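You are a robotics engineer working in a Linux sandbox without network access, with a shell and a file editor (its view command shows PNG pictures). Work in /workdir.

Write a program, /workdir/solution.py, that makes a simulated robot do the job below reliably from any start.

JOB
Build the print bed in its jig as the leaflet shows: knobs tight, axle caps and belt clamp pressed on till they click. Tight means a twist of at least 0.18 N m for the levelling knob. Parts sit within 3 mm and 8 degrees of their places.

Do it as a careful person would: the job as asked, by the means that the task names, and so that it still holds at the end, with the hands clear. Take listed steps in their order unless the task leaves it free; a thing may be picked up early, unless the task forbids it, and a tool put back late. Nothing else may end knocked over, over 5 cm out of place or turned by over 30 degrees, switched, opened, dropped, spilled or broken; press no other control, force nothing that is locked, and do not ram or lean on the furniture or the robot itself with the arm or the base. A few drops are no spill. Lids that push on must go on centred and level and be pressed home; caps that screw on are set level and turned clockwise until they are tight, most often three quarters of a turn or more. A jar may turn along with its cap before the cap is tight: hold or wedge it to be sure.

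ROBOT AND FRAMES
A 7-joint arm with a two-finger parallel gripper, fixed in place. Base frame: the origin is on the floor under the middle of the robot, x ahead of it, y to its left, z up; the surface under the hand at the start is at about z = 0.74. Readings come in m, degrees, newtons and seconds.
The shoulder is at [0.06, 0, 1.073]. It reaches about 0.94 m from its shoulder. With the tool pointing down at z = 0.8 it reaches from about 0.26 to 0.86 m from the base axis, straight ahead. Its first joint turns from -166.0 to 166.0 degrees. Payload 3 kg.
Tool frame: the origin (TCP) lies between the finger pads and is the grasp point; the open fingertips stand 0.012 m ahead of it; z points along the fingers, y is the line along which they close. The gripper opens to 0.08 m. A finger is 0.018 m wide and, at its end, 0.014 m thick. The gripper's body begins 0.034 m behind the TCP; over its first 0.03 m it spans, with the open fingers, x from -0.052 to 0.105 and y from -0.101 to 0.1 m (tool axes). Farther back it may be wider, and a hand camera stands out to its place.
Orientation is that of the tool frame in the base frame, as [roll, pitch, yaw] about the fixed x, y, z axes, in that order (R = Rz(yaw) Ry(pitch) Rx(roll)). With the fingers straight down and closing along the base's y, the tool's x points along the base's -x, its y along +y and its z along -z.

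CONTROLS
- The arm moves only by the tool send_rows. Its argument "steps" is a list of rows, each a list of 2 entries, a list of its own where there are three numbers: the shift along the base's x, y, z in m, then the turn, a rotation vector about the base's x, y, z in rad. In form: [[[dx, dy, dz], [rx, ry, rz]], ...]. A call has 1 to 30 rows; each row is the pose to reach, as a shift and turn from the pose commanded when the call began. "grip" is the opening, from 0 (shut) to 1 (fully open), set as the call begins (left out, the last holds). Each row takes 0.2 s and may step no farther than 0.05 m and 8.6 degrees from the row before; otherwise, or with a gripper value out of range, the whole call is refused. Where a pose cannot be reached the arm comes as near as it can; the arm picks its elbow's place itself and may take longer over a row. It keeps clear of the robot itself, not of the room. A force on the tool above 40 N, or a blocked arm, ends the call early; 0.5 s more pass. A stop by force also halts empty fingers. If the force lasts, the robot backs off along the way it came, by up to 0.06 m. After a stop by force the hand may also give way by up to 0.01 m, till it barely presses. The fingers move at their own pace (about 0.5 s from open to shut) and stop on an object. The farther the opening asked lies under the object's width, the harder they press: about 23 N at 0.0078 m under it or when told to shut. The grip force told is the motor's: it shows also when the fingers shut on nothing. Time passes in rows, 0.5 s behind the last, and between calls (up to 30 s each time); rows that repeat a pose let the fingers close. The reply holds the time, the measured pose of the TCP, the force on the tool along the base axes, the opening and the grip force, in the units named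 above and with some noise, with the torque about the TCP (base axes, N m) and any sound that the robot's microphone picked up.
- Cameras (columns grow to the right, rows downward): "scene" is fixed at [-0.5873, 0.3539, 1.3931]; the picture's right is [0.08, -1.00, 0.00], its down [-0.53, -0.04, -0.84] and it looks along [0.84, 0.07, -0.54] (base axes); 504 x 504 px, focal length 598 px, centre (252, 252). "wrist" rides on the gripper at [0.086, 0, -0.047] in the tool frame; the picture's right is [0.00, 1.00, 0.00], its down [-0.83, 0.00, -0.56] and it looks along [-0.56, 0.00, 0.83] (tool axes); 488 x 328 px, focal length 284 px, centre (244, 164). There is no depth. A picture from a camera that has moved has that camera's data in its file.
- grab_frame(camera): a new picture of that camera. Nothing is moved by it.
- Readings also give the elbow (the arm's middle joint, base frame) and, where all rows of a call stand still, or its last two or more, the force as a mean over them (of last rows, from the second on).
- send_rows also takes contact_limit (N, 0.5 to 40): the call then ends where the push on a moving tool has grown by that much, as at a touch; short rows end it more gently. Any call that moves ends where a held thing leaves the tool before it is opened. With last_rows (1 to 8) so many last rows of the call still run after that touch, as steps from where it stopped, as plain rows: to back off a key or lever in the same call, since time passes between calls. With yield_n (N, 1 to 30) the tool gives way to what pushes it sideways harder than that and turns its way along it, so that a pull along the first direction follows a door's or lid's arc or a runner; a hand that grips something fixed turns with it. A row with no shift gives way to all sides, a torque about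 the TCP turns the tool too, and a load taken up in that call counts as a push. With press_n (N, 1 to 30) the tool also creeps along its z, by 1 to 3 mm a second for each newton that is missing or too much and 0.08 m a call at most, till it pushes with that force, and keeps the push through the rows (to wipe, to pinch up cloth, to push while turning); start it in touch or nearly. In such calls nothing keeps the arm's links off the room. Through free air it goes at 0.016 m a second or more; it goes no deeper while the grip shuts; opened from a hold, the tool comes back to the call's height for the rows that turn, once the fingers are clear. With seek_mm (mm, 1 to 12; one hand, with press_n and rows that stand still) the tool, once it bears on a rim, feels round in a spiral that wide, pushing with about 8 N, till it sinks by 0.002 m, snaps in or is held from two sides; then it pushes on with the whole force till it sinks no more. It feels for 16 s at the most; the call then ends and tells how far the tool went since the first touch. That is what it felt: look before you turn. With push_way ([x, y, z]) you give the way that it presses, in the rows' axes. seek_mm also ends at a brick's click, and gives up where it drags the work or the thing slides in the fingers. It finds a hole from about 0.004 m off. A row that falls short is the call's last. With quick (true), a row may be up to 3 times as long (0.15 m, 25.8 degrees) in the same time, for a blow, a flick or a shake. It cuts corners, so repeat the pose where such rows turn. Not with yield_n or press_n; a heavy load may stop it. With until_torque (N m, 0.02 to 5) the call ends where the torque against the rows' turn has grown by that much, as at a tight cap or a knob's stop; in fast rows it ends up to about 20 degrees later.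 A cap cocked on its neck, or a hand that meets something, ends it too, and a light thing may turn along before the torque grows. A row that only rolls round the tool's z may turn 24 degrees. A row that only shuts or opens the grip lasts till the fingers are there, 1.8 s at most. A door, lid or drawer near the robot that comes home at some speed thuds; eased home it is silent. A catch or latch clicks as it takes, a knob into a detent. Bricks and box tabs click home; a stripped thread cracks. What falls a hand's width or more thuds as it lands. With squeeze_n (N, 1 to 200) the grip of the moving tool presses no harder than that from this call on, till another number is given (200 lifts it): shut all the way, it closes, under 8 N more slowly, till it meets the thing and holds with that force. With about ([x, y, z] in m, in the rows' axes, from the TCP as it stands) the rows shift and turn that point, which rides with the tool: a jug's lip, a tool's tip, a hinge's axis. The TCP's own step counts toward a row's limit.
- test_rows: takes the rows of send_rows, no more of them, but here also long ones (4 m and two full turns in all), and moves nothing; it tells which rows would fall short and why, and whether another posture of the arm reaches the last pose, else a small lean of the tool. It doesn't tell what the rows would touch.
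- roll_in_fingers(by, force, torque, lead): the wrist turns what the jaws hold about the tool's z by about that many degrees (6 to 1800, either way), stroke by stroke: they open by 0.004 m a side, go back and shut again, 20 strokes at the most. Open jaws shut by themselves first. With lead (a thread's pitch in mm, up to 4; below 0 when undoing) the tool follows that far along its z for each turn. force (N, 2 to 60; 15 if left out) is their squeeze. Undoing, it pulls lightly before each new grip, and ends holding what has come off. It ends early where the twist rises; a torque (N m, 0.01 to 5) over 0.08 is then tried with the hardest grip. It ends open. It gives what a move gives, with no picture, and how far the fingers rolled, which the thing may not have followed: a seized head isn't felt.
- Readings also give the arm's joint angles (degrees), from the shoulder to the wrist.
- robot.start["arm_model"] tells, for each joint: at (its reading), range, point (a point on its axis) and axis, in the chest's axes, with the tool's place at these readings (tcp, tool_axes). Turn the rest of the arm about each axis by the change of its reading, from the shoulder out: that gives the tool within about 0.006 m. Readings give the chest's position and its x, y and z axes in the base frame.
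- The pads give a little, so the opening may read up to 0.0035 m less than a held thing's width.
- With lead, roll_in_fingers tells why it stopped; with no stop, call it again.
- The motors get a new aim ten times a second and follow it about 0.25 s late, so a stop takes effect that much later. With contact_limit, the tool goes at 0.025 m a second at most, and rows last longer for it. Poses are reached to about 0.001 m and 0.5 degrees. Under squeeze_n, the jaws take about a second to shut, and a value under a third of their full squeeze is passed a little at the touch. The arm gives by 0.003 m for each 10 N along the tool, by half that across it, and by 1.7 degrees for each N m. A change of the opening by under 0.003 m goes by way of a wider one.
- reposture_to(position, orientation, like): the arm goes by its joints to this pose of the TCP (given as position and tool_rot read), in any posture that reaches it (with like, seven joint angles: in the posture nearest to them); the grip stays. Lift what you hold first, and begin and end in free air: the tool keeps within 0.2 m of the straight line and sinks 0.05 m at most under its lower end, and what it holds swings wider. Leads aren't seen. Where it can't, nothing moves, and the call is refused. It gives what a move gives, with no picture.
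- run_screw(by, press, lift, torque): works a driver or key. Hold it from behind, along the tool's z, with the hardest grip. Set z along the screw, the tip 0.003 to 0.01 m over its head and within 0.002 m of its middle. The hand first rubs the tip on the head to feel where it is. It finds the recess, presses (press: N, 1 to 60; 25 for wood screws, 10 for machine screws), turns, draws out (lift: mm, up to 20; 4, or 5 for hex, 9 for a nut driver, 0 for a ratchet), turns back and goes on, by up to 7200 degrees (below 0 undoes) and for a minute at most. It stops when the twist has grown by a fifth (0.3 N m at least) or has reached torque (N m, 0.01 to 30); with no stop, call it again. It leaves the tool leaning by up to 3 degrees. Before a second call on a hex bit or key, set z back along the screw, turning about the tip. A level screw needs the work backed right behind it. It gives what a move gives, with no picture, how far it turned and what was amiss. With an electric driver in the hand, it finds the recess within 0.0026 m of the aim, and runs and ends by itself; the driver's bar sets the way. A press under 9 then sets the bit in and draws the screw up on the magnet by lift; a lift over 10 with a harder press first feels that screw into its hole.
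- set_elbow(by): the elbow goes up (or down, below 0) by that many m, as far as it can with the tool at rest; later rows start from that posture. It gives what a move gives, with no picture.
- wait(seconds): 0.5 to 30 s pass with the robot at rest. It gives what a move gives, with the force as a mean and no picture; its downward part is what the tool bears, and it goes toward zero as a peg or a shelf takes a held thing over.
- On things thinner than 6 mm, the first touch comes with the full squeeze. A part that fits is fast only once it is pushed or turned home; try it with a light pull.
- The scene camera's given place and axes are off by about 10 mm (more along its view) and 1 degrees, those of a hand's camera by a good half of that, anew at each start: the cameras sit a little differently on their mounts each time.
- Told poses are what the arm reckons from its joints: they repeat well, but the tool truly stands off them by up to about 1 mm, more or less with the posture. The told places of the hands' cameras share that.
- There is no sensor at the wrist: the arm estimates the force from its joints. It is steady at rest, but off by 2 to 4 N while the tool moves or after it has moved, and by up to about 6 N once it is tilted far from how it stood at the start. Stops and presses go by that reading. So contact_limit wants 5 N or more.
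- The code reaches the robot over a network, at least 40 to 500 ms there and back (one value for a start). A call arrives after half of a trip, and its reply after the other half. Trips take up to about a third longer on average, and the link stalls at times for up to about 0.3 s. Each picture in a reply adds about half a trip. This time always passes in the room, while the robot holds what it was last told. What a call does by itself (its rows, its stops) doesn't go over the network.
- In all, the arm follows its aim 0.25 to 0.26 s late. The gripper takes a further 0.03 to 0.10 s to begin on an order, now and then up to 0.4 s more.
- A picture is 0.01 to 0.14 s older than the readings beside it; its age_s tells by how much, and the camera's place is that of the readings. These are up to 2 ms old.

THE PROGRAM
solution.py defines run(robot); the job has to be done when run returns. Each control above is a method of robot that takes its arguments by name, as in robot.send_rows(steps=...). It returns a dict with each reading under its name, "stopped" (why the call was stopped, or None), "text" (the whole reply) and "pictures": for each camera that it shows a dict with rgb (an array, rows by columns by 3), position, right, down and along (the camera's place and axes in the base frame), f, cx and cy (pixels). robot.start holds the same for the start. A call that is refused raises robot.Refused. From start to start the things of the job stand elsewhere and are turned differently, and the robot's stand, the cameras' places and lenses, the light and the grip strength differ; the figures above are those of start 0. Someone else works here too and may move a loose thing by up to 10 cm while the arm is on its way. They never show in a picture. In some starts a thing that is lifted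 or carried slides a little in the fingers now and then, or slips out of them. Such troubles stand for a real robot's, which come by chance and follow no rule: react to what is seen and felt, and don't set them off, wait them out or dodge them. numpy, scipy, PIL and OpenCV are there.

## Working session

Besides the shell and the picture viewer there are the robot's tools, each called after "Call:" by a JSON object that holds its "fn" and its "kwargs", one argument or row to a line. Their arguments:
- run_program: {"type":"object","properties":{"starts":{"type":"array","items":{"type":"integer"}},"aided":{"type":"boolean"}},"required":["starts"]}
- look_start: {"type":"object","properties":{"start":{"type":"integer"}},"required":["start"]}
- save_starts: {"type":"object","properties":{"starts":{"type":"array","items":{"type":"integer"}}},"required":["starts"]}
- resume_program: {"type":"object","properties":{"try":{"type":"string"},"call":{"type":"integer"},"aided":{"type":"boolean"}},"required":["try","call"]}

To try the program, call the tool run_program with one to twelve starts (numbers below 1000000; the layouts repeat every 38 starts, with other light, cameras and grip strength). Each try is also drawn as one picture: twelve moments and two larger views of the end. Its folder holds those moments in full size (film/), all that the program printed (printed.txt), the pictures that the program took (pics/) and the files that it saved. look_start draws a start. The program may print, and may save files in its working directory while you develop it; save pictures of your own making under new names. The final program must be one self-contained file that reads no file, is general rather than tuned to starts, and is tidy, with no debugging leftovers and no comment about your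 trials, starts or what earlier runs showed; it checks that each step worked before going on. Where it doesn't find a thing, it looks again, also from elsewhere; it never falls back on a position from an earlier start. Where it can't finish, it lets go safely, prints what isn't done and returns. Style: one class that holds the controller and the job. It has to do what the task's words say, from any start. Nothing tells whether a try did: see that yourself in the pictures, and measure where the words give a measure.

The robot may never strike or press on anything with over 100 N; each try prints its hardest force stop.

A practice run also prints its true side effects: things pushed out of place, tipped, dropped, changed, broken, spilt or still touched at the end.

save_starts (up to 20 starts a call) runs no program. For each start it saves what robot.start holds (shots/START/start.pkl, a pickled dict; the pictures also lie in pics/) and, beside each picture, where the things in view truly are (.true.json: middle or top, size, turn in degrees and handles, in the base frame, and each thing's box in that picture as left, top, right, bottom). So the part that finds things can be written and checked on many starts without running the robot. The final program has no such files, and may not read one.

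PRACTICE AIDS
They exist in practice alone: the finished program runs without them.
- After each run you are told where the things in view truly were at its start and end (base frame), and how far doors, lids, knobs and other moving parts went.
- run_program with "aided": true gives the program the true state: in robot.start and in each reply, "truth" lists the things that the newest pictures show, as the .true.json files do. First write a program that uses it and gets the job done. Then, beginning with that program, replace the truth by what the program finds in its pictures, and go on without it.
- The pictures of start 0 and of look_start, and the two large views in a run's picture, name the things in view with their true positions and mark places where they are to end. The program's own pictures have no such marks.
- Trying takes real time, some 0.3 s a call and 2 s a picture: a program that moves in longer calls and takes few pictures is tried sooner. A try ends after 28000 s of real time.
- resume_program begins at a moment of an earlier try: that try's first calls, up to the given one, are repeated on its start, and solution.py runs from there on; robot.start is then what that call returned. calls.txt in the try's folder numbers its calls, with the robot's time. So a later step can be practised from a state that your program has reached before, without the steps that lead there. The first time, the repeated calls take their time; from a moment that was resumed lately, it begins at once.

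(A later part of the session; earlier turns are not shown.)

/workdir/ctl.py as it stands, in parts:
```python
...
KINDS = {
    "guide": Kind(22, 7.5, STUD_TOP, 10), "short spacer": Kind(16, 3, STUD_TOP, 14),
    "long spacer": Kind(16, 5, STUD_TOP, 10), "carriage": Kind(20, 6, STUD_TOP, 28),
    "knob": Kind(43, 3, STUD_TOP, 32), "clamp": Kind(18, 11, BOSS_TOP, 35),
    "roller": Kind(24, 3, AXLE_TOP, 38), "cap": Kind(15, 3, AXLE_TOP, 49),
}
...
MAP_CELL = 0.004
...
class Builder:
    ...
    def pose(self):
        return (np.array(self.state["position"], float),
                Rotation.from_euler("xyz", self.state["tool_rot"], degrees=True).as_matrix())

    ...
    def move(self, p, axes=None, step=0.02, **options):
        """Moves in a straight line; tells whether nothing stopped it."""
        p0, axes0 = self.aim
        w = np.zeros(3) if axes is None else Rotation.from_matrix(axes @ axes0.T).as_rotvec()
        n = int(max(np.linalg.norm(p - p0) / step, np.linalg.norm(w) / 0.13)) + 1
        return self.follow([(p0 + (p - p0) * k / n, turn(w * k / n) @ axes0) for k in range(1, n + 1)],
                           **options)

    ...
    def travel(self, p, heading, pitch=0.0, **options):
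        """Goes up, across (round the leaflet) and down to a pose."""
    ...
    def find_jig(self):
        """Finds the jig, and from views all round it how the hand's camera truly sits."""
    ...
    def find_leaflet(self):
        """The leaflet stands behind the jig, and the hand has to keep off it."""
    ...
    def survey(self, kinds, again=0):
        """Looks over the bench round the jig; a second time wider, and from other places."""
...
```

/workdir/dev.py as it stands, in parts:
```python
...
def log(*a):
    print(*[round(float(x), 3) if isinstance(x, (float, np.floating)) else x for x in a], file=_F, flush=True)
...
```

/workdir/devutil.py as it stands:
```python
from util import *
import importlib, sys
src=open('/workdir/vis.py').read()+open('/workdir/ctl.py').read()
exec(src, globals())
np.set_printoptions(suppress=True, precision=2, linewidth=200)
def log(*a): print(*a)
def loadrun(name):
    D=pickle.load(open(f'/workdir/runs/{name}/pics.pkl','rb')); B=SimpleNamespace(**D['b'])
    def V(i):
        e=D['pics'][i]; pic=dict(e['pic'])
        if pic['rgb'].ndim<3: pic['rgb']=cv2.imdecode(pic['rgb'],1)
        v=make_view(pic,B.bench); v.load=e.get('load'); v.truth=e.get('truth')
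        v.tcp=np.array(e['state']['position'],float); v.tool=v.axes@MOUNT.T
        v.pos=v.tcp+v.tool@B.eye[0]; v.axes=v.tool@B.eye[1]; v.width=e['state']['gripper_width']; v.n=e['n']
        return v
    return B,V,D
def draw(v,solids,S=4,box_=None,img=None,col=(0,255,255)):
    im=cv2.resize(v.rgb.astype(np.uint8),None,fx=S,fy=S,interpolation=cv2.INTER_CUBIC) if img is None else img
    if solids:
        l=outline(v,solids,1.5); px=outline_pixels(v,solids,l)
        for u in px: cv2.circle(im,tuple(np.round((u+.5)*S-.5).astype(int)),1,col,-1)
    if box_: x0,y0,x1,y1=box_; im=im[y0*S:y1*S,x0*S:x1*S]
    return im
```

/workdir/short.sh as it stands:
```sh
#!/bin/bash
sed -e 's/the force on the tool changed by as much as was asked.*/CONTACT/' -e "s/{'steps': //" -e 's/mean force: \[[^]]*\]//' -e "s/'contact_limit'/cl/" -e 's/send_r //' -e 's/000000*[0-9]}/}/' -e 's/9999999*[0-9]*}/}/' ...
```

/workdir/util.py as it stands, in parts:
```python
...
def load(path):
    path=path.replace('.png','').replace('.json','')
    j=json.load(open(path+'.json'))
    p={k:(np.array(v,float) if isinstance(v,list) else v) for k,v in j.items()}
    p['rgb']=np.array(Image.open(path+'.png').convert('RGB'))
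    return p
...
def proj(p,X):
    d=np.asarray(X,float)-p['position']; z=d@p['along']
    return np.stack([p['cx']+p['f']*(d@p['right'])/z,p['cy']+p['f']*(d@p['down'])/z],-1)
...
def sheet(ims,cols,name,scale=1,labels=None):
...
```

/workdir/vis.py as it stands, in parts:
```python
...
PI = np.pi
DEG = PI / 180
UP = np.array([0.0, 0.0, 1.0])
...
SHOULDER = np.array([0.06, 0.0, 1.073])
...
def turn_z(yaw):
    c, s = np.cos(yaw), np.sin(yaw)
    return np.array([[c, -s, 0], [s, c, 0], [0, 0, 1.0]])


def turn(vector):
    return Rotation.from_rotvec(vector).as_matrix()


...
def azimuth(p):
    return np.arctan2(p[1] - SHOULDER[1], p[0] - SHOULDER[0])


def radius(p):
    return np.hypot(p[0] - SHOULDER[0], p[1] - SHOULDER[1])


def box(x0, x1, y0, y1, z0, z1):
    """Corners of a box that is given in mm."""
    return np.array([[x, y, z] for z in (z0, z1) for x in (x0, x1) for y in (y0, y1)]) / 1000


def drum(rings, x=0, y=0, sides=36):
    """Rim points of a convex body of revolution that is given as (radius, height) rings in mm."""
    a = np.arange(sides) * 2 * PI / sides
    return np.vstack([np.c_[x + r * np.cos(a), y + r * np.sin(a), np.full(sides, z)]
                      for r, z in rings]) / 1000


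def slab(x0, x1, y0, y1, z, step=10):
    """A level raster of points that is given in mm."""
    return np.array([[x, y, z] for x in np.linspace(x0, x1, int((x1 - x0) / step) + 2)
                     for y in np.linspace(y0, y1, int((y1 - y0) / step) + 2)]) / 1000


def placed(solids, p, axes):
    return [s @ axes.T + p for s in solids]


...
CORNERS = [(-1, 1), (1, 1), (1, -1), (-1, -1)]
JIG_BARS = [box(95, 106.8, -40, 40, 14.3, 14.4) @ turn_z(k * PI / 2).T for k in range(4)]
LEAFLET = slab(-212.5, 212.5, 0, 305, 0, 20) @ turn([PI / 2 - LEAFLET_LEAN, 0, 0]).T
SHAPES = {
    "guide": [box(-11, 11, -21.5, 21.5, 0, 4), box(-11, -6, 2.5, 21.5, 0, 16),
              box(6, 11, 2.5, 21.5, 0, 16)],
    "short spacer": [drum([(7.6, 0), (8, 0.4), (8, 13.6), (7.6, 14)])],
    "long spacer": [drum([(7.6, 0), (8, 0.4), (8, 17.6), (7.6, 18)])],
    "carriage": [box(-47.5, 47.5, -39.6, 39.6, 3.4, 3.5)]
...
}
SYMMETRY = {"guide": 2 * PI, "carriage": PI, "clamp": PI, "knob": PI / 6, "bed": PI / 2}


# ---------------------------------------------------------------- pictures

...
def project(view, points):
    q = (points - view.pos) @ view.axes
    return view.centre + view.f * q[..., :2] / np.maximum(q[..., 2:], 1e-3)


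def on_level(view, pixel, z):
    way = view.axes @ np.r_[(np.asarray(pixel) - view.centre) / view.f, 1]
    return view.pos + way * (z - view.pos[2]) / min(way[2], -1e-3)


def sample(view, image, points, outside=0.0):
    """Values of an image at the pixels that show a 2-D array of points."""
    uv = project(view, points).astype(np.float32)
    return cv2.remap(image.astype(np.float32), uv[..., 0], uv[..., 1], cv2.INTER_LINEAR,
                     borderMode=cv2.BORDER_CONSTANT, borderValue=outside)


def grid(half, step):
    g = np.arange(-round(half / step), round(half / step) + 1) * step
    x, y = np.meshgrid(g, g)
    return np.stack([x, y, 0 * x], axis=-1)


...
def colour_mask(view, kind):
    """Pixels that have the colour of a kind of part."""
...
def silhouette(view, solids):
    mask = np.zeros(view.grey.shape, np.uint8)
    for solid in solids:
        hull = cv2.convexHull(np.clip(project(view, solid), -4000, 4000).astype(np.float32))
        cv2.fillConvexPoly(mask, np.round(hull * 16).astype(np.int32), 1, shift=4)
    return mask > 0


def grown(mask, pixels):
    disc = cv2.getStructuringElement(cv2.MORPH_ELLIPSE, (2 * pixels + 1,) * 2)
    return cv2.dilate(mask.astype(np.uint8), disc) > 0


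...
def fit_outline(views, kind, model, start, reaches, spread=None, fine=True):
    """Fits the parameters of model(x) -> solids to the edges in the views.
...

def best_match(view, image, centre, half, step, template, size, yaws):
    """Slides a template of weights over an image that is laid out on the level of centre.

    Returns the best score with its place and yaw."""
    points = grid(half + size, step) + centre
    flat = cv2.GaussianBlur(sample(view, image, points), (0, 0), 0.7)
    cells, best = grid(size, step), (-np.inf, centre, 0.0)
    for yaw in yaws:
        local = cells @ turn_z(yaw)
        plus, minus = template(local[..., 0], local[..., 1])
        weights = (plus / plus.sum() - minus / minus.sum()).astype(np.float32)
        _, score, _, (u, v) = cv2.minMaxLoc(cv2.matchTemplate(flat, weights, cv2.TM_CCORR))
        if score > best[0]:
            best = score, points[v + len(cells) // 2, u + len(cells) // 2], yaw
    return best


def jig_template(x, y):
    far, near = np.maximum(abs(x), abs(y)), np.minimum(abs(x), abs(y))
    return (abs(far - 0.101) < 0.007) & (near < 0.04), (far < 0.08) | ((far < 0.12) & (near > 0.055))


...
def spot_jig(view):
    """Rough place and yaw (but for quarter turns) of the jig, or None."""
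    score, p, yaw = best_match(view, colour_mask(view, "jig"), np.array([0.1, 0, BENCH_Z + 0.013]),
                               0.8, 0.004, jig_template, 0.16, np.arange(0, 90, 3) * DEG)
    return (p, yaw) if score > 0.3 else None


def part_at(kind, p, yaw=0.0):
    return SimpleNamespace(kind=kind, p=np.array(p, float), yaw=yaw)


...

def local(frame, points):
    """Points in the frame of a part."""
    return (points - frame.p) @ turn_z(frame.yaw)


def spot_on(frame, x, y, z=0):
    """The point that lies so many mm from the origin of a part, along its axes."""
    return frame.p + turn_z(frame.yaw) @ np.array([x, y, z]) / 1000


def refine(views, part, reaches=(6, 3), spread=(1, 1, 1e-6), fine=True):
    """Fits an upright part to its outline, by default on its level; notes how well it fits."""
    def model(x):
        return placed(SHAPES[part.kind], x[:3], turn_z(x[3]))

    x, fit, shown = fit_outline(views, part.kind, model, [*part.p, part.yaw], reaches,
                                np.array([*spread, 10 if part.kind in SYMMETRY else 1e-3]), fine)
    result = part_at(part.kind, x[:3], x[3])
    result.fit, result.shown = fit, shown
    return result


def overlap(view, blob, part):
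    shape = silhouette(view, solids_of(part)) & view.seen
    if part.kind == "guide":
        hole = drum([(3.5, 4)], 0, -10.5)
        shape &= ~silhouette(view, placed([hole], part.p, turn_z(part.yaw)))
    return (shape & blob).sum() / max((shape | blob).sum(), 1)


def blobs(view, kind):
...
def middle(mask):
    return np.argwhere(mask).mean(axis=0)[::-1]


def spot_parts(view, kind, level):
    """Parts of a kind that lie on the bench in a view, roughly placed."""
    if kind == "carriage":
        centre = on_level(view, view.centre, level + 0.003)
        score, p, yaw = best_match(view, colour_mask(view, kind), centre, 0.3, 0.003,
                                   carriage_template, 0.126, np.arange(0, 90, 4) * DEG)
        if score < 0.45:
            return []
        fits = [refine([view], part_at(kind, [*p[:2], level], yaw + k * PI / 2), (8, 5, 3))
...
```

View /workdir/runs/013_start0/film.png

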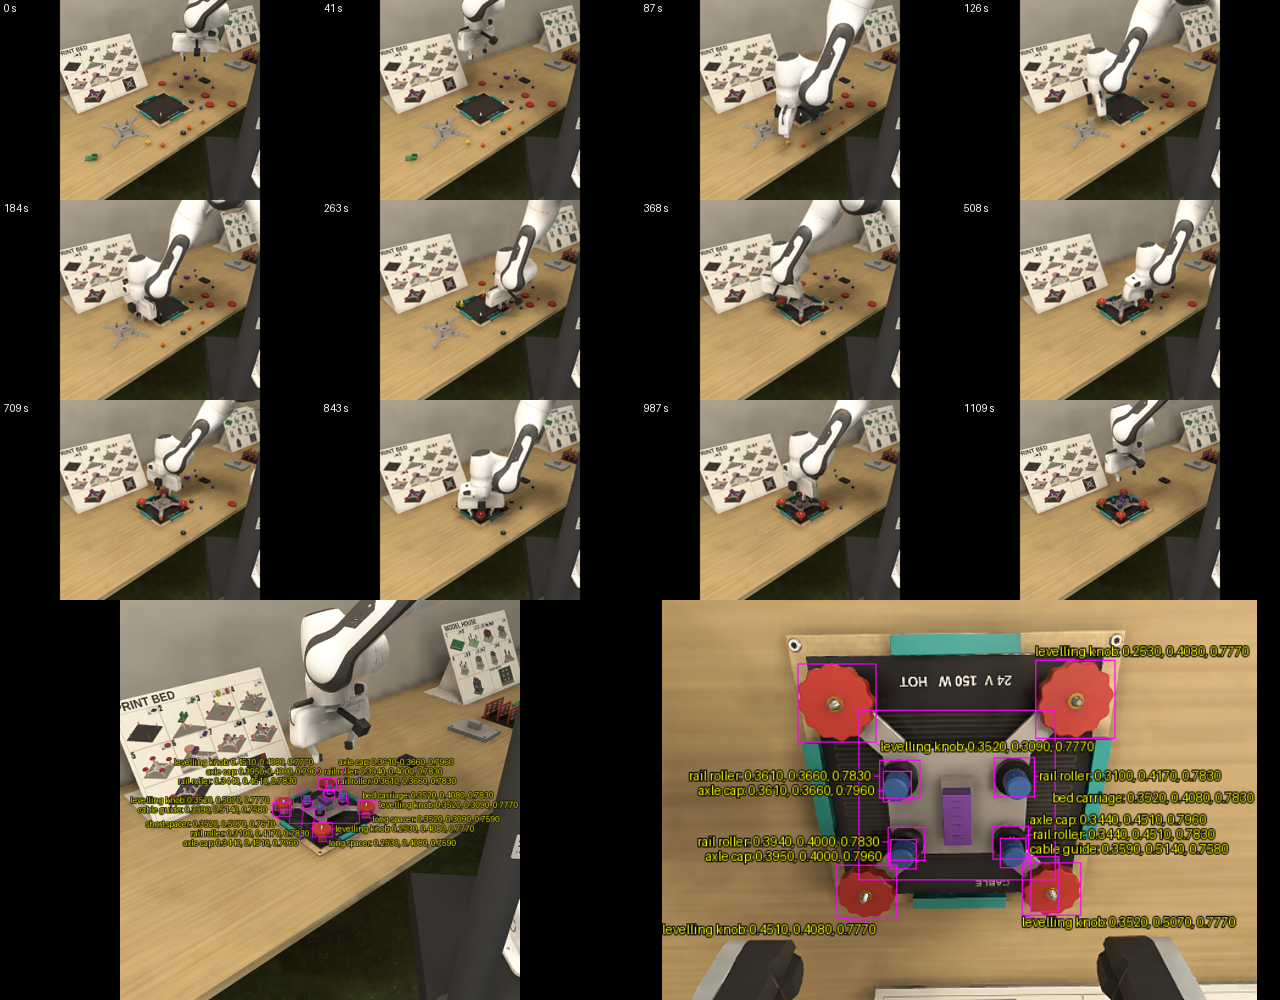

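```bash
cd /workdir && cat > stats.py <<'EOF'
import sys,re,glob,collections,numpy as np
np.set_printoptions(suppress=True,precision=2,linewidth=200)
A=collections.defaultdict(list); R=[]
for pat in sys.argv[1:]:
  for f in sorted(glob.glob(f'/workdir/runs/{pat}/log.txt')):
    for l in open(f):
        m=re.match(r'(hold|lowered|sought|inserted|pushed|sits|seen|bed|carriage) ?([a-z ]*)',l)
        if m:
            x=[float(a) for a in re.findall(r'-?\d+\.?\d*(?:e-?\d+)?',l.replace('True','1').replace('False','0'))]
            if m[1]=='seen': x=x[-2:]
            if m[1]=='lowered': A['entered',m[2].strip()].append([x[2]<8]) 
            else: A[m[1],m[2].strip()].append(x)
        if 'roll_i' in l: R.append(re.search(r'rolled: ([\d.]+)',l)[1]+('' if 'rose to the torque' in l else '!'))
for k in sorted(A):
    a=np.array(A[k],float)
    print(*k,len(a),*(['mean',a.mean().round(2)] if k[0]=='entered' else [a.min(0),a.max(0)]))
print(R)
EOF
python stats.py '013_*'; grep -h "heard" runs/013_start14/log.txt | ./short.sh | cut -c1-220; ./short.sh runs/013_start29/log.txt | grep -B7 -A6 SETBACK | cut -c1-230
```

```text
bed  24 [-0.49 -1.04 -0.   -0.69  0.65] [ 0.79  0.12 -0.    0.46  0.98]
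carriage  20 [-0.87 -0.87 28.   -0.93  0.66] [ 0.86  0.61 28.    0.21  0.99]
entered cap 16 mean 1.0
entered carriage 4 mean 1.0
entered clamp 4 mean 1.0
entered guide 4 mean 1.0
entered knob 16 mean 1.0
entered long spacer 12 mean 0.83
entered roller 16 mean 1.0
entered short spacer 4 mean 0.5
hold cap 16 [-0.44 -0.82  0.   -0.    0.56] [1.41 0.38 0.   0.   0.79]
hold carriage 5 [ 0.2  -0.67  0.   -0.16  0.4 ] [3.91 0.08 0.   0.99 0.9 ]
hold clamp 4 [-0.39 -0.72  0.   -0.52  0.73] [0.48 0.03 0.   0.2  0.83]
hold guide 4 [ 0.34 -0.4   0.   -0.23  0.77] [0.58 0.2  0.   0.76 0.86]
hold knob 16 [-0.55 -0.52  0.   -0.63  0.56] [2.07 0.36 0.   0.76 0.84]
hold long spacer 12 [ 0.18 -0.12  0.   -0.    0.64] [1.06 0.36 0.   0.   0.89]
hold roller 16 [ 0.39 -0.47  0.    0.    0.83] [1.04 0.25 0.   0.   1.  ]
hold short spacer 4 [ 0.22 -0.48  0.   -0.    0.58] [0.45 0.   0.   0.   0.85]
inserted cap 16 [-0.01 -0.76 -0.6   1.  ] [0.69 0.67 0.6  1.  ]
inserted carriage 4 [-0.18  0.07 -0.3   0.  ] [0.92 0.46 0.4  0.  ]
inserted clamp 4 [-0.27 -0.08 -0.3   1.  ] [0.64 0.58 0.1  1.  ]
inserted guide 4 [-0.23 -0.2  -0.06  0.  ] [0.69 0.18 0.26 0.  ]
inserted knob 16 [-0.43 -0.19  4.3   0.  ] [0.43 0.99 5.   0.  ]
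inserted long spacer 12 [-0.88 -1.62 -0.3   0.  ] [0.46 0.76 0.3  0.  ]
inserted roller 16 [-0.01 -0.5  -0.5   0.  ] [0.73 0.78 1.8  0.  ]
inserted short spacer 4 [-0.27 -0.66 -0.4   0.  ] [ 0.19  0.44 -0.1   0.  ]
seen cap 17 [0.88 0.72] [0.91 1.  ]
seen carriage 6 [0.76 0.97] [0.9 1. ]
seen clamp 5 [0.93 0.84] [0.96 1.  ]
seen guide 4 [0.82 0.81] [0.89 1.  ]
seen knob 16 [0.95 0.84] [0.96 0.99]
seen long spacer 16 [0.91 0.84] [0.97 0.98]
seen roller 18 [0.86 0.9 ] [0.99 1.  ]
seen short spacer 9 [0.8  0.89] [0.9  0.96]
sits bearing 16 [-1.58 -0.29 -2.67  0.87  1.    0.07] [0.42 0.85 0.53 0.96 1.   0.3 ]
sits cap 16 [-1.75 -0.15 -1.24  0.86  1.    0.99] [2.51 1.17 2.9  1.   1.   1.  ]
sits carriage 4 [-0.37 -0.81 -0.47  0.9   0.64  0.97] [0.9  0.79 0.69 0.97 0.78 0.99]
sits clamp 4 [-0.08  0.01 -0.25  0.83  1.    0.98] [0.33 0.27 0.24 1.   1.   0.99]
sits guide 4 [-0.04  0.06 -0.77  0.7   1.    0.8 ] [0.57 2.21 0.14 0.9  1.   0.83]
sits knob 16 [-1.43 -1.11 -2.43  0.49  1.    0.65] [4.22 4.46 4.78 0.98 1.   0.92]
sits long spacer 12 [-0.66 -1.42 -0.36  0.9   1.    0.92] [0.86 0.75 1.2  0.97 1.   0.94]
sits short spacer 4 [ 0.14 -2.24 -0.68  0.95  1.    0.87] [0.22 0.49 1.38 0.97 1.   0.88]
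sought long spacer 2 [-0.88 -1.62 -0.1 ] [-0.1  0.1  0.1]
sought short spacer 2 [-0.27 -0.66 -0.3 ] [-0.17  0.05 -0.1 ]
['64.0', '62.0', '11.0', '48.0', '61.0', '21.0', '56.0', '41.0', '274.0', '27.0', '11.0', '11.0', '64.0', '34.0', '42.0', '39.0']
  #357 t817 (6, [0.0, 0.0, -17.0]), cl: 8} -> [0.4227, 0.408, 0.7973] F[1.1, 0.5, 3.2] Tz0.19 w0.0172 J[44, 28, 4, 127, -4, 26, 6] heard: snap stopped in row 6: CONTACT
  #420 t946 (4, [0.0, 0.0, 0.0]), 'press_n': 16} -> [0.4141, 0.4503, 0.8034] F[-4.2, -3.4, 16.9] Tz-0.09 w0.0139 J[44, 30, 7, 122, -7, 29, -78] heard: snap
  #433 t972 (4, [0.0, 0.0, 0.0]), 'press_n': 16} -> [0.4652, 0.3995, 0.8031] F[-2.8, -3.6, 13.6] Tz0.05 w0.0139 J[35, 30, 9, 122, -9, 28, -84] heard: snap
  #446 t999 (4, [0.0, 0.0, 0.0]), 'press_n': 16} -> [0.4311, 0.3658, 0.8041] F[-1.9, -2.4, 14.3] Tz0.18 w0.0141 J[33, 24, 10, 132, -11, 24, -83] heard: snap
  #459 t1026 (4, [0.0, 0.0, 0.0]), 'press_n': 16} -> [0.3803, 0.4164, 0.8031] F[-0.7, -0.9, 14.5] Tz0.14 w0.0137 J[36, 25, 14, 131, -15, 25, -72] heard: snap
grasp carriage  0.499 22 0 0.01 0.285
  #109 t224 (11, [17.8, 12.3, -133.1]), 'grip': 0.38} -> [0.3695, 0.3911, 0.7904] F[1.4, -0.7, -1.3] Tz0.24 w0.0295 J[32, 25, 17, 136, -20, 21, -7]
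  #110 t226 (7, [0.1, 0.1, -31.8]), cl: 10} -> [0.3699, 0.3918, 0.7593] F[0.9, 0.2, -0.6] Tz0.0 w0.0295 J[34, 30, 14, 134, -23, 18, -5]
  #111 t227 (2, [0.0, 0.0, 0.0]), 'grip': 0.0} -> [0.3699, 0.3917, 0.7593] F[2.0, 0.4, -1.2] Tz-0.06 w0.0196 J[34, 30, 14, 134, -23, 18, -5]
  #112 t232 (21, [118.7, -301.0, 60.0])} -> [0.4892, 0.0904, 0.8189] F[1.7, 0.7, -3.6] Tz0.18 w0.0194 J[10, 13, 2, 149, -1, 19, 12]
  #113 picture 31
hold carriage [ 3.91 -0.67  0.  ] 0.993 0.403
SETBACK the carriage slid in the fingers
  #114 t238 (19, [-118.9, 301.3, -29.5])} -> [0.369, 0.3914, 0.7894] F[-1.6, -0.4, -2.2] Tz0.21 w0.0194 J[31, 25, 18, 136, -20, 21, -7]
  #115 t241 (12, [0.4, 0.1, -33.0]), cl: 8} -> [0.37, 0.3914, 0.7645] F[0.5, 0.5, 4.4] Tz0.01 w0.0194 J[33, 29, 15, 134, -23, 19, -5] stopped in row 12: CONTACT
  #116 t242 (2, [0.0, 0.0, 0.0]), 'grip': 0.34} -> [0.37, 0.3914, 0.7645] F[0.5, 1.5, 1.5] Tz0.02 w0.0274 J[33, 29, 15, 134, -23, 19, -5]
  #117 t244 (5, [0.1, -0.3, 50.0])} -> [0.3697, 0.3914, 0.8143] F[-2.1, 1.5, -2.6] Tz0.02 w0.0274 J[29, 21, 20, 137, -18, 24, -9]
  #118 t246 (9, [-17.8, -12.5, 109.6]), 'grip': 1.0} -> [0.3519, 0.3787, 0.9245] F[0.3, -0.1, -1.2] Tz0.12 w0.0794 J[29, 9, 23, 129, -4, 58, 3]
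  #119 picture 32
--
  #383 picture 58
seen roller [661.04  -6.44 740.79] 0.0 0.988 1.0
grasp roller  0.601 1 0 0.028 0.043
  #384 t870 (10, [10.3, -4.1, -42.3]), 'grip': 0.43} -> [0.6609, -0.0066, 0.7875] F[0.4, 0.1, -1.0] Tz0.16 w0.0338 J[0, 35, 0, 115, 1, 30, -1]
  #385 t872 (7, [0.1, 0.1, -31.9]), cl: 10} -> [0.6608, -0.0064, 0.7556] F[1.3, -2.8, 1.4] Tz-0.03 w0.0338 J[0, 39, 0, 114, 1, 27, -1]
  #386 t874 (2, [0.0, 0.0, 0.0]), 'grip': 0.0} -> [0.6607, -0.0064, 0.7555] F[1.2, -1.9, 0.8] Tz0.0 w0.0226 J[0, 39, 0, 114, 1, 27, -1]
  #387 t876 (22, [-149.3, 60.1, 69.2])} -> [0.5937, 0.0017, 0.8272] F[-0.5, -1.2, -2.9] Tz0.07 w0.0 J[-2, 22, 2, 131, -1, 27, -10] stopped in row 10: the held thing left the tool; the commanded pose is now the measured one
SETBACK the roller slipped out of the fingers
  #388 t878 (7, [-10.8, 5.7, 2.9]), 'grip': 1.0} -> [0.5825, 0.007, 0.83] F[0.0, -2.2, -0.2] Tz0.17 w0.08 J[1, 20, 0, 133, 0, 27, 1]
  #389 picture 59
  #390 t881 (9, [-29.8, 0.7, 150.6]), 'grip': 1.0} -> [0.5524, 0.0082, 0.9813] F[1.9, -2.5, -1.1] Tz-0.11 w0.08 J[1, 5, 0, 124, 0, 66, 1]
  #391 picture 60
  #392 t885 (11, [93.5, -9.3, -150.8]), 'grip': 1.0} -> [0.6466, -0.0009, 0.8296] F[-1.7, 0.7, 0.4] Tz0.08 w0.08 J[0, 28, 0, 119, 0, 33, 0]
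  #393 picture 61
```

```bash
cd /workdir && cp ctl.py ctl_v1.py && cp vis.py vis_v1.py && cat > exp.py <<'EOF'
def main(b):
    b.find_jig(); b.find_leaflet()
    frame = part_at("bed", b.jig.p, b.ahead - PI / 2)
    b.survey(list(KINDS))
    room = cv2.distanceTransform(b.free.astype(np.uint8), cv2.DIST_L2, 5) * MAP_CELL
    cells = b.cells + UP * b.level
    d = np.linalg.norm((cells - SHOULDER)[..., :2], axis=-1)
    sc = room * (d > 0.42) * (d < 0.62) * (local(b.leaflet, cells)[..., 1] < -0.15)
    spot = cells[np.unravel_index(sc.argmax(), sc.shape)]
    log("spot", spot, sc.max(), radius(spot), b.level)
    h = azimuth(spot)
    for hh, q in [(0, 0), (0, -20), (0, -30), (0, -40), (90, 35), (90, 45), (90, 55), (90, 65), (0, 45), (0, 55)]:
        try:
            b.travel(spot + UP * 0.12, h + hh * DEG, q * DEG, grip=0.25)
            b.move(spot + UP * 0.07)
            b.move(spot + UP * 0.0, step=0.003, contact_limit=6)
            log("touch", hh, q, (b.pose()[0] - spot) * 1000, b.state["ft_torque"], b.state["joint angles"])
            if q in (55, -30): b.robot.grab_frame(camera="scene")
            b.move(spot + UP * 0.12)
        except Setback as e: log("touch fail", hh, q, e)
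EOF
cat vis.py ctl.py dev.py exp.py > solution.py
```

```text
(no output)
```

Call:
{"fn": "run_program", "kwargs": {
  "starts": [17],
  "aided": true
}}

```text
start 17: the program ran to its end; ended at 144 s after 69 calls; force stops 0; side effects: none; picture: runs/014_start17/film.png
truly, at the start (base frame, m): cable guide middle [0.219, 0.407, 0.748], turned 93.0 degrees; long spacer middle [0.176, 0.449, 0.749], turned -157.0 degrees; long spacer middle [0.164, 0.511, 0.749], turned 127.0 degrees; long spacer middle [0.373, 0.65, 0.749], turned 6.0 degrees; short spacer middle [0.251, 0.362, 0.747], turned -90.0 degrees; bed carriage middle [0.099, 0.654, 0.755], turned 132.0 degrees; rail roller middle [0.71, 0.012, 0.745], turned 116.0 degrees; rail roller middle [0.562, 0.068, 0.745], turned 111.0 degrees; rail roller middle [0.762, 0.348, 0.745], turned -25.0 degrees; rail roller middle [0.359, 0.222, 0.745], turned -134.0 degrees; levelling knob middle [0.472, 0.186, 0.745], turned 160.0 degrees; axle cap middle [0.542, 0.248, 0.747], turned -21.0 degrees; levelling knob middle [0.65, 0.41, 0.745], turned 149.0 degrees; axle cap middle [0.862, 0.221, 0.747], turned -104.0 degrees; levelling knob middle [0.612, 0.319, 0.745], turned -175.0 degrees; axle cap middle [0.397, 0.136, 0.747], turned -148.0 degrees
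truly, at the end (base frame, m): cable guide middle [0.219, 0.407, 0.748], turned 93.0 degrees; long spacer middle [0.176, 0.449, 0.749], turned -157.0 degrees; long spacer middle [0.164, 0.511, 0.749], turned 127.0 degrees; long spacer middle [0.373, 0.65, 0.749], turned 6.0 degrees; short spacer middle [0.251, 0.362, 0.747], turned -90.0 degrees; bed carriage middle [0.099, 0.654, 0.755], turned 132.0 degrees; rail roller middle [0.71, 0.012, 0.745], turned 116.0 degrees; rail roller middle [0.562, 0.068, 0.745], turned 111.0 degrees; rail roller middle [0.762, 0.348, 0.745], turned -25.0 degrees; rail roller middle [0.359, 0.222, 0.745], turned -134.0 degrees; levelling knob middle [0.472, 0.186, 0.745], turned 160.0 degrees; axle cap middle [0.542, 0.248, 0.747], turned -21.0 degrees; levelling knob middle [0.65, 0.41, 0.745], turned 149.0 degrees; axle cap middle [0.862, 0.221, 0.747], turned -104.0 degrees; levelling knob middle [0.612, 0.319, 0.745], turned -175.0 degrees; axle cap middle [0.397, 0.136, 0.747], turned -148.0 degrees
```

```bash
cd /workdir && grep "^spot\|^touch" runs/014_start17/log.txt; cat > t12.py <<'EOF'
from devutil import *
D=pickle.load(open('/workdir/runs/014_start17/pics.pkl','rb'))
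ims=[]
for e in D['pics'][-3:]:
    pic=dict(e['pic']); im=cv2.imdecode(pic['rgb'],1); pic={k:(np.array(v,float) if isinstance(v,(list,tuple)) else v) for k,v in pic.items()}
    u=proj(pic,np.array(e['state']['position'])+[0,0,0.04]); ims.append(cv2.getRectSubPix(im,(150,150),(float(u[0]),float(u[1]))))
sheet(ims,3,'a',3)
EOF
python t12.py
```

```text
spot [0.26 0.56 0.74] 0.102 0.596 0.74
touch 0 0 [-0.1  -0.2  11.99] [0.05, 0.08, 0.09] [64.5, 39.2, 5.0, 114.4, -6.9, 26.7, 4.7]
touch 0 -20 [ 0.    0.   14.19] [0.01, 0.01, 0.01] [68.2, 38.8, -0.1, 125.7, -10.5, -4.4, 8.6]
touch 0 -30 [ 0.   -0.4  14.69] [0.15, 0.03, 0.05] [73.2, 41.6, -5.0, 128.8, -8.8, -20.5, 9.2]
touch 0 -40 [ 0.4   1.4  43.39] [0.11, -0.05, -0.08] [70.5, 41.0, -0.7, 132.2, -0.9, -33.0, 0.8]
touch 90 35 [-0.5  -0.1  14.69] [0.08, 0.12, -0.07] [55.0, 46.4, 25.1, 105.3, -67.3, 60.3, -35.4]
touch 90 45 [-0.6  -0.1  14.79] [0.12, 0.32, -0.1] [60.6, 48.4, 22.6, 102.4, -70.6, 68.7, -31.8]
touch 90 55 [ 0.2   0.   16.79] [0.03, 0.2, 0.02] [66.1, 51.1, 20.1, 99.1, -73.2, 77.4, -29.1]
touch 90 65 [ 0.5   0.2  28.09] [0.06, 0.47, 0.01] [71.2, 53.5, 17.6, 95.6, -74.7, 86.5, -28.4]
touch 0 45 [-0.4  -0.1  14.69] [0.11, 0.23, 0.27] [59.5, 68.3, 18.2, 59.1, -14.8, 100.6, 7.3]
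touch 0 55 [-0.5  -1.9  49.49] [0.15, 0.39, 0.13] [69.3, 82.6, 2.2, 27.1, -1.9, 125.3, 0.7]
```

```bash
cd /workdir && cat > edit.py <<'EOF'
class F:
    def __init__(s, name): s.name=name; s.t=open(name).read()
    def rep(s,a,b):
        assert s.t.count(a)>=1,a
        s.t=s.t.replace(a,b,1); return s
    def between(s,a,b,new):
        i=s.t.index(a); j=s.t.index(b,i) if b else len(s.t)
        s.t=s.t[:i]+new+s.t[j:]; return s
    def save(s): open(s.name,'w').write(s.t)
EOF
python - <<'EOF'
from edit import F
v=F('vis.py')
v.rep('''LEAFLET = slab(''','''JIG = ([box(-107, 107, -107, 107, 0, 7), box(-95, 95, -95, 95, 7, 10)]
       + [box(95, 107, -40, 40, 7, 14.4) @ turn_z(k * PI / 2).T for k in range(4)]
       + [box(x - 4, x + 4, 84, 94, 10, 18) for x in (-85, -55)]
       + [drum([(2.5, 10), (2.5, 47.5)], 70 * x, 70 * y, 8) for x, y in CORNERS])
CARRIAGE_TOPS = [box(-10, 10, -16, 16, 3, 16)] + [drum([(5, 3), (5, 29.5)], 36 * x, 24 * y, 8) for x, y in CORNERS]
LEAFLET = slab(''')
v.rep('''"bed": PI / 2}
''','''"bed": PI / 2}
# How a part may lie after a fall, in degrees about its y axis.
TILTS = {"guide": (90, -90, 180), "short spacer": (90,), "long spacer": (90,), "clamp": (90, 180), "cap": (90,)}
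''')
v.between("def best_match","def jig_template",'''def best_match(images, centre, half, step, template, size, yaws):
    """Slides a template of weights over (view, image) pairs that are laid out on the level of centre.

    Returns the best score with its place and yaw."""
    points = grid(half + size, step) + centre
    flat = cv2.GaussianBlur(np.mean([sample(*pair, points) for pair in images], axis=0), (0, 0), 0.7)
    cells, best = grid(size, step), (-np.inf, centre, 0.0)
    for yaw in yaws:
        x, y, _ = np.moveaxis(cells @ turn_z(yaw), -1, 0)
        plus, minus = template(x, y)
        weights = (plus / plus.sum() - minus / minus.sum()).astype(np.float32)
        _, score, _, (u, v) = cv2.minMaxLoc(cv2.matchTemplate(flat, weights, cv2.TM_CCORR))
        if score > best[0]:
            best = score, points[v + len(cells) // 2, u + len(cells) // 2], yaw
    return best


def ring_template(*radii):
    """Weighs a ring against a wider one; the four radii are in mm."""
    def template(x, y):
        zone = np.digitize(1000 * np.hypot(x, y), radii)
        return zone == 1, zone == 3
    return template


''')
v.rep('''best_match(view, colour_mask(view, "jig"), np.array''','''best_match([(view, colour_mask(view, "jig"))], np.array''')
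v.between("def part_at","def local",'''def part_at(kind, p, yaw=0.0, tilt=0):
    return SimpleNamespace(kind=kind, p=np.array(p, float), yaw=yaw, tilt=tilt, stray=False)


def shape_of(kind, tilt=0):
    """The solids of a part that is tilted about its y axis, and rests on z = 0."""
    if not tilt:
        return SHAPES[kind]
    solids = [solid @ turn([0, tilt * DEG, 0]).T for solid in SHAPES[kind]]
    low, high = np.vstack(solids).min(axis=0), np.vstack(solids).max(axis=0)
    return [solid - [(low[0] + high[0]) / 2, 0, low[2]] for solid in solids]


def size_of(kind, tilt=0):
    corners = np.vstack(shape_of(kind, tilt))
    return corners.max(axis=0) - corners.min(axis=0) * [1, 1, 0]


def solids_of(part):
    return placed(shape_of(part.kind, part.tilt), part.p, turn_z(part.yaw))


def bulk_of(part):
    return solids_of(part) + placed(CARRIAGE_TOPS * (part.kind == "carriage"), part.p, turn_z(part.yaw))


''')
v.between("def refine","def overlap",'''def refine(views, part, reaches=(6, 3), spread=(1, 1, 1e-6), fine=True):
    """Fits a part to its outline, by default on its level; notes how well it fits."""
    shape = shape_of(part.kind, part.tilt)
    spread = np.array([*spread, 10 if part.kind in SYMMETRY or part.tilt else 1e-3])
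    x, fit, shown = fit_outline(views, part.kind, lambda x: placed(shape, x[:3], turn_z(x[3])),
                                [*part.p, part.yaw], reaches, spread, fine)
    result = part_at(part.kind, x[:3], x[3], part.tilt)
    result.fit, result.shown = fit, shown
    return result


''')
v.rep('''    if part.kind == "guide":
        hole''','''    if part.kind == "guide" and not part.tilt:
        hole''')
v.between("def spot_parts",None,'''def poses_for(view, blob, kind, level):
    """For each way that a part may rest on a level, the place and yaw that explain a blob best."""
    poses = []
    for tilt in (0, *TILTS.get(kind, ())):
        rise = UP * size_of(kind, tilt)[2] / 2
        p, guesses = on_level(view, middle(blob), level + rise[2]) - rise, []
        for yaw in np.arange(0, 2 * PI, 15 * DEG) if tilt else np.arange(0, SYMMETRY.get(kind, 1e-3), 7.5 * DEG):
            shape = silhouette(view, solids_of(part_at(kind, p, yaw, tilt)))
            if shape.any():
                shift = on_level(view, middle(blob), level) - on_level(view, middle(shape), level)
                guesses.append(part_at(kind, p + shift, yaw, tilt))
                guesses[-1].overlap = overlap(view, blob, guesses[-1])
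        poses += sorted(guesses, key=lambda part: -part.overlap)[:1]
    return poses


def spot_carriage(views, centre, half):
    score, p, yaw = best_match([(view, colour_mask(view, "carriage")) for view in views], centre + UP * 0.003,
                               half, 0.003, carriage_template, 0.126, np.arange(0, 90, 4) * DEG)
    return score, p - UP * 0.003, yaw


def fit_carriage(views, p, yaw, **options):
    fits = [refine(views, part_at("carriage", p, yaw + k * PI / 2), (8, 5, 3), **options) for k in (0, 1)]
    return max(fits, key=lambda part: part.fit)


def spot_parts(view, kind, level):
    """Parts of a kind that lie on the bench in a view, roughly placed."""
    if kind == "carriage":
        score, p, yaw = spot_carriage([view], on_level(view, view.centre, level), 0.3)
        if score < 0.45:
            return []
        part = fit_carriage([view], p, yaw)
        part.overlap, part.poses = score, [part]
        return [part]
    parts = []
    for blob in blobs(view, kind):
        p = on_level(view, middle(blob), level)
        expected = silhouette(view, solids_of(part_at(kind, p))).sum()
        around = grown(blob, 7) & ~grown(blob, 3) & view.seen
        if 0.45 * expected < blob.sum() < 1.9 * expected and view.wood[around].sum() >= 0.35 * around.sum():
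            poses = poses_for(view, blob, kind, level)
            for part in sorted(poses, key=lambda part: -part.overlap)[:1]:
                part.poses = poses
                parts.append(part)
    return parts


def close_fit(view, part):
    """The exact pose of a part that was spotted in a close view."""
    starts = [pose for pose in part.poses if pose.overlap > part.overlap - 0.15]
    if part.kind == "guide":
        starts = [part_at("guide", spot_on(pose, 0, y), pose.yaw + by, pose.tilt)
                  for pose in starts for by in (0, PI) for y in (-3, 0, 3)]
    close = max((refine([view], start) for start in starts), key=lambda each: each.fit + 0.05 * (not each.tilt))
    if part.kind == "roller":
        close.fit = min(close.fit, refine([view], part_at("bearing", close.p), (3,), (1e-4, 1e-4, 1e-6)).fit)
    return close


def hollow(view, p, normal):
    """Whether the face of a cap at p is its open one."""
    across = Rotation.align_vectors([normal], [UP])[0].as_matrix()
    rim, bore = (sample(view, view.grey, (drum([(r, 0)]) @ across.T + p)[None]) for r in (6, 2))
    log("hollow", np.median(bore) / np.median(rim))  # DEV
    return np.median(bore) < 0.7 * np.median(rim)


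def spot_stray(views, kind, centre, half):
    """A part that lies anyhow and at any height round centre, where the views agree on it; or None."""
    levels = [centre + UP * z for z in np.arange(0, 0.066, 0.003)]
    if kind == "carriage":
        score, p, yaw = max((spot_carriage(views, at, half) for at in levels), key=lambda match: match[0])
        log("stray", score, p * 1000)  # DEV
        return fit_carriage(views, p, yaw, spread=(1, 1, 0.005)) if score > 0.35 else None
    if kind == "roller":
        images = [(view, np.log(view.grey * view.seen + 15)) for view in views]
        radii = 3, 6.8, 8.3, 11
    else:
        images = [(view, colour_mask(view, kind)) for view in views]
        radii = np.array([0, 0, 5, 10]) + size_of(kind)[0] * np.array([-1, 500, 500, 500])
    score, p, _ = max((best_match(images, at, half, 0.0015, ring_template(*radii), radii[3] / 1000, [0])
                       for at in levels), key=lambda match: match[0])
    log("stray", score, p * 1000)  # DEV
    if score < (0.6 if kind == "roller" else 0.35):
        return None
    height = size_of(kind)[2]
    if kind == "roller":
        return part_at(kind, p - UP * height)
    poses = []
    for view in views:
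        for blob in sorted(blobs(view, kind), key=lambda blob: np.linalg.norm(middle(blob) - project(view, p)))[:1]:
            poses += poses_for(view, blob, kind, p[2] - height / 2)
    fits = [refine(views, pose, spread=(1, 1, 0.003)) for pose in poses if np.linalg.norm((pose.p - p)[:2]) < 0.015]
    return max(fits, key=lambda part: part.fit, default=None)
''')
v.save()
EOF
grep -n "def log" devutil.py; cat > t14.py <<'EOF'
from devutil import *
import time,collections
# close views of upright parts: does the upright pose always win?
R=collections.defaultdict(list)
for r in sys.argv[1:]:
    B,V,D=loadrun(r); L=open(f'runs/{r}/log.txt').read().split('\n')
    for k,l in enumerate(L):
        m=re.match(r'seen ([a-z ]+) \[(.*)\]',l)
        if m and m[1] in TILTS:
            i=int(L[k-1].split()[-1]) if 'picture' in L[k-1] else None
            if i is None: continue
            v=V(i); v.seen[245:]=False; v.seen[245:,175:313]=True; p=np.array(m[2].split(),float)/1000; t=time.time()
            part=min(spot_parts(v,m[1],B.level),key=lambda q:np.linalg.norm(q.p-p))
            c=close_fit(v,part); t=time.time()-t
            best=max([refine([v],q).fit for q in part.poses if q.tilt])
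            R[m[1]].append((c.tilt,round(c.fit,2),round(best,2),round(part.poses[0].overlap-max(q.overlap for q in part.poses[1:]),2),round(t,1)))
            if m[1]=='cap': hollow(v,c.p+UP*0.013,UP)
for k in R: print(k,np.array(R[k]).min(0),np.array(R[k]).max(0), 'margin', min(x[1]-x[2] for x in R[k]))
EOF
python t14.py 013_start0 013_start14 013_start17 013_start29 | paste -sd' ' | sed 's/hollow //g' | cut -c1-1500
```

```text
6:def log(*a): print(*a)
0.9443371 0.9599796 0.9692082 0.9714854 0.9717757 0.9653373 0.9735836 0.94203395 0.9829686 0.997894 0.9815989 0.9644362 0.96539783 1.0748053 1.012397 0.94147587 0.997335 guide [0.   0.81 0.62 0.05 0.3 ] [0.   1.   0.7  0.12 0.6 ] margin 0.19000000000000006 short spacer [ 0.    0.89  0.82 -0.03  0.1 ] [ 0.    0.96  0.9  -0.    0.1 ] margin 0.010000000000000009 long spacer [ 0.    0.84  0.55 -0.    0.1 ] [0.   0.98 0.87 0.16 0.1 ] margin 0.10000000000000009 clamp [0.   0.84 0.53 0.05 0.1 ] [0.   1.   0.79 0.09 0.1 ] margin 0.08999999999999997 cap [0.   0.72 0.61 0.02 0.1 ] [0.   1.   0.85 0.04 0.1 ] margin 0.09999999999999998
```

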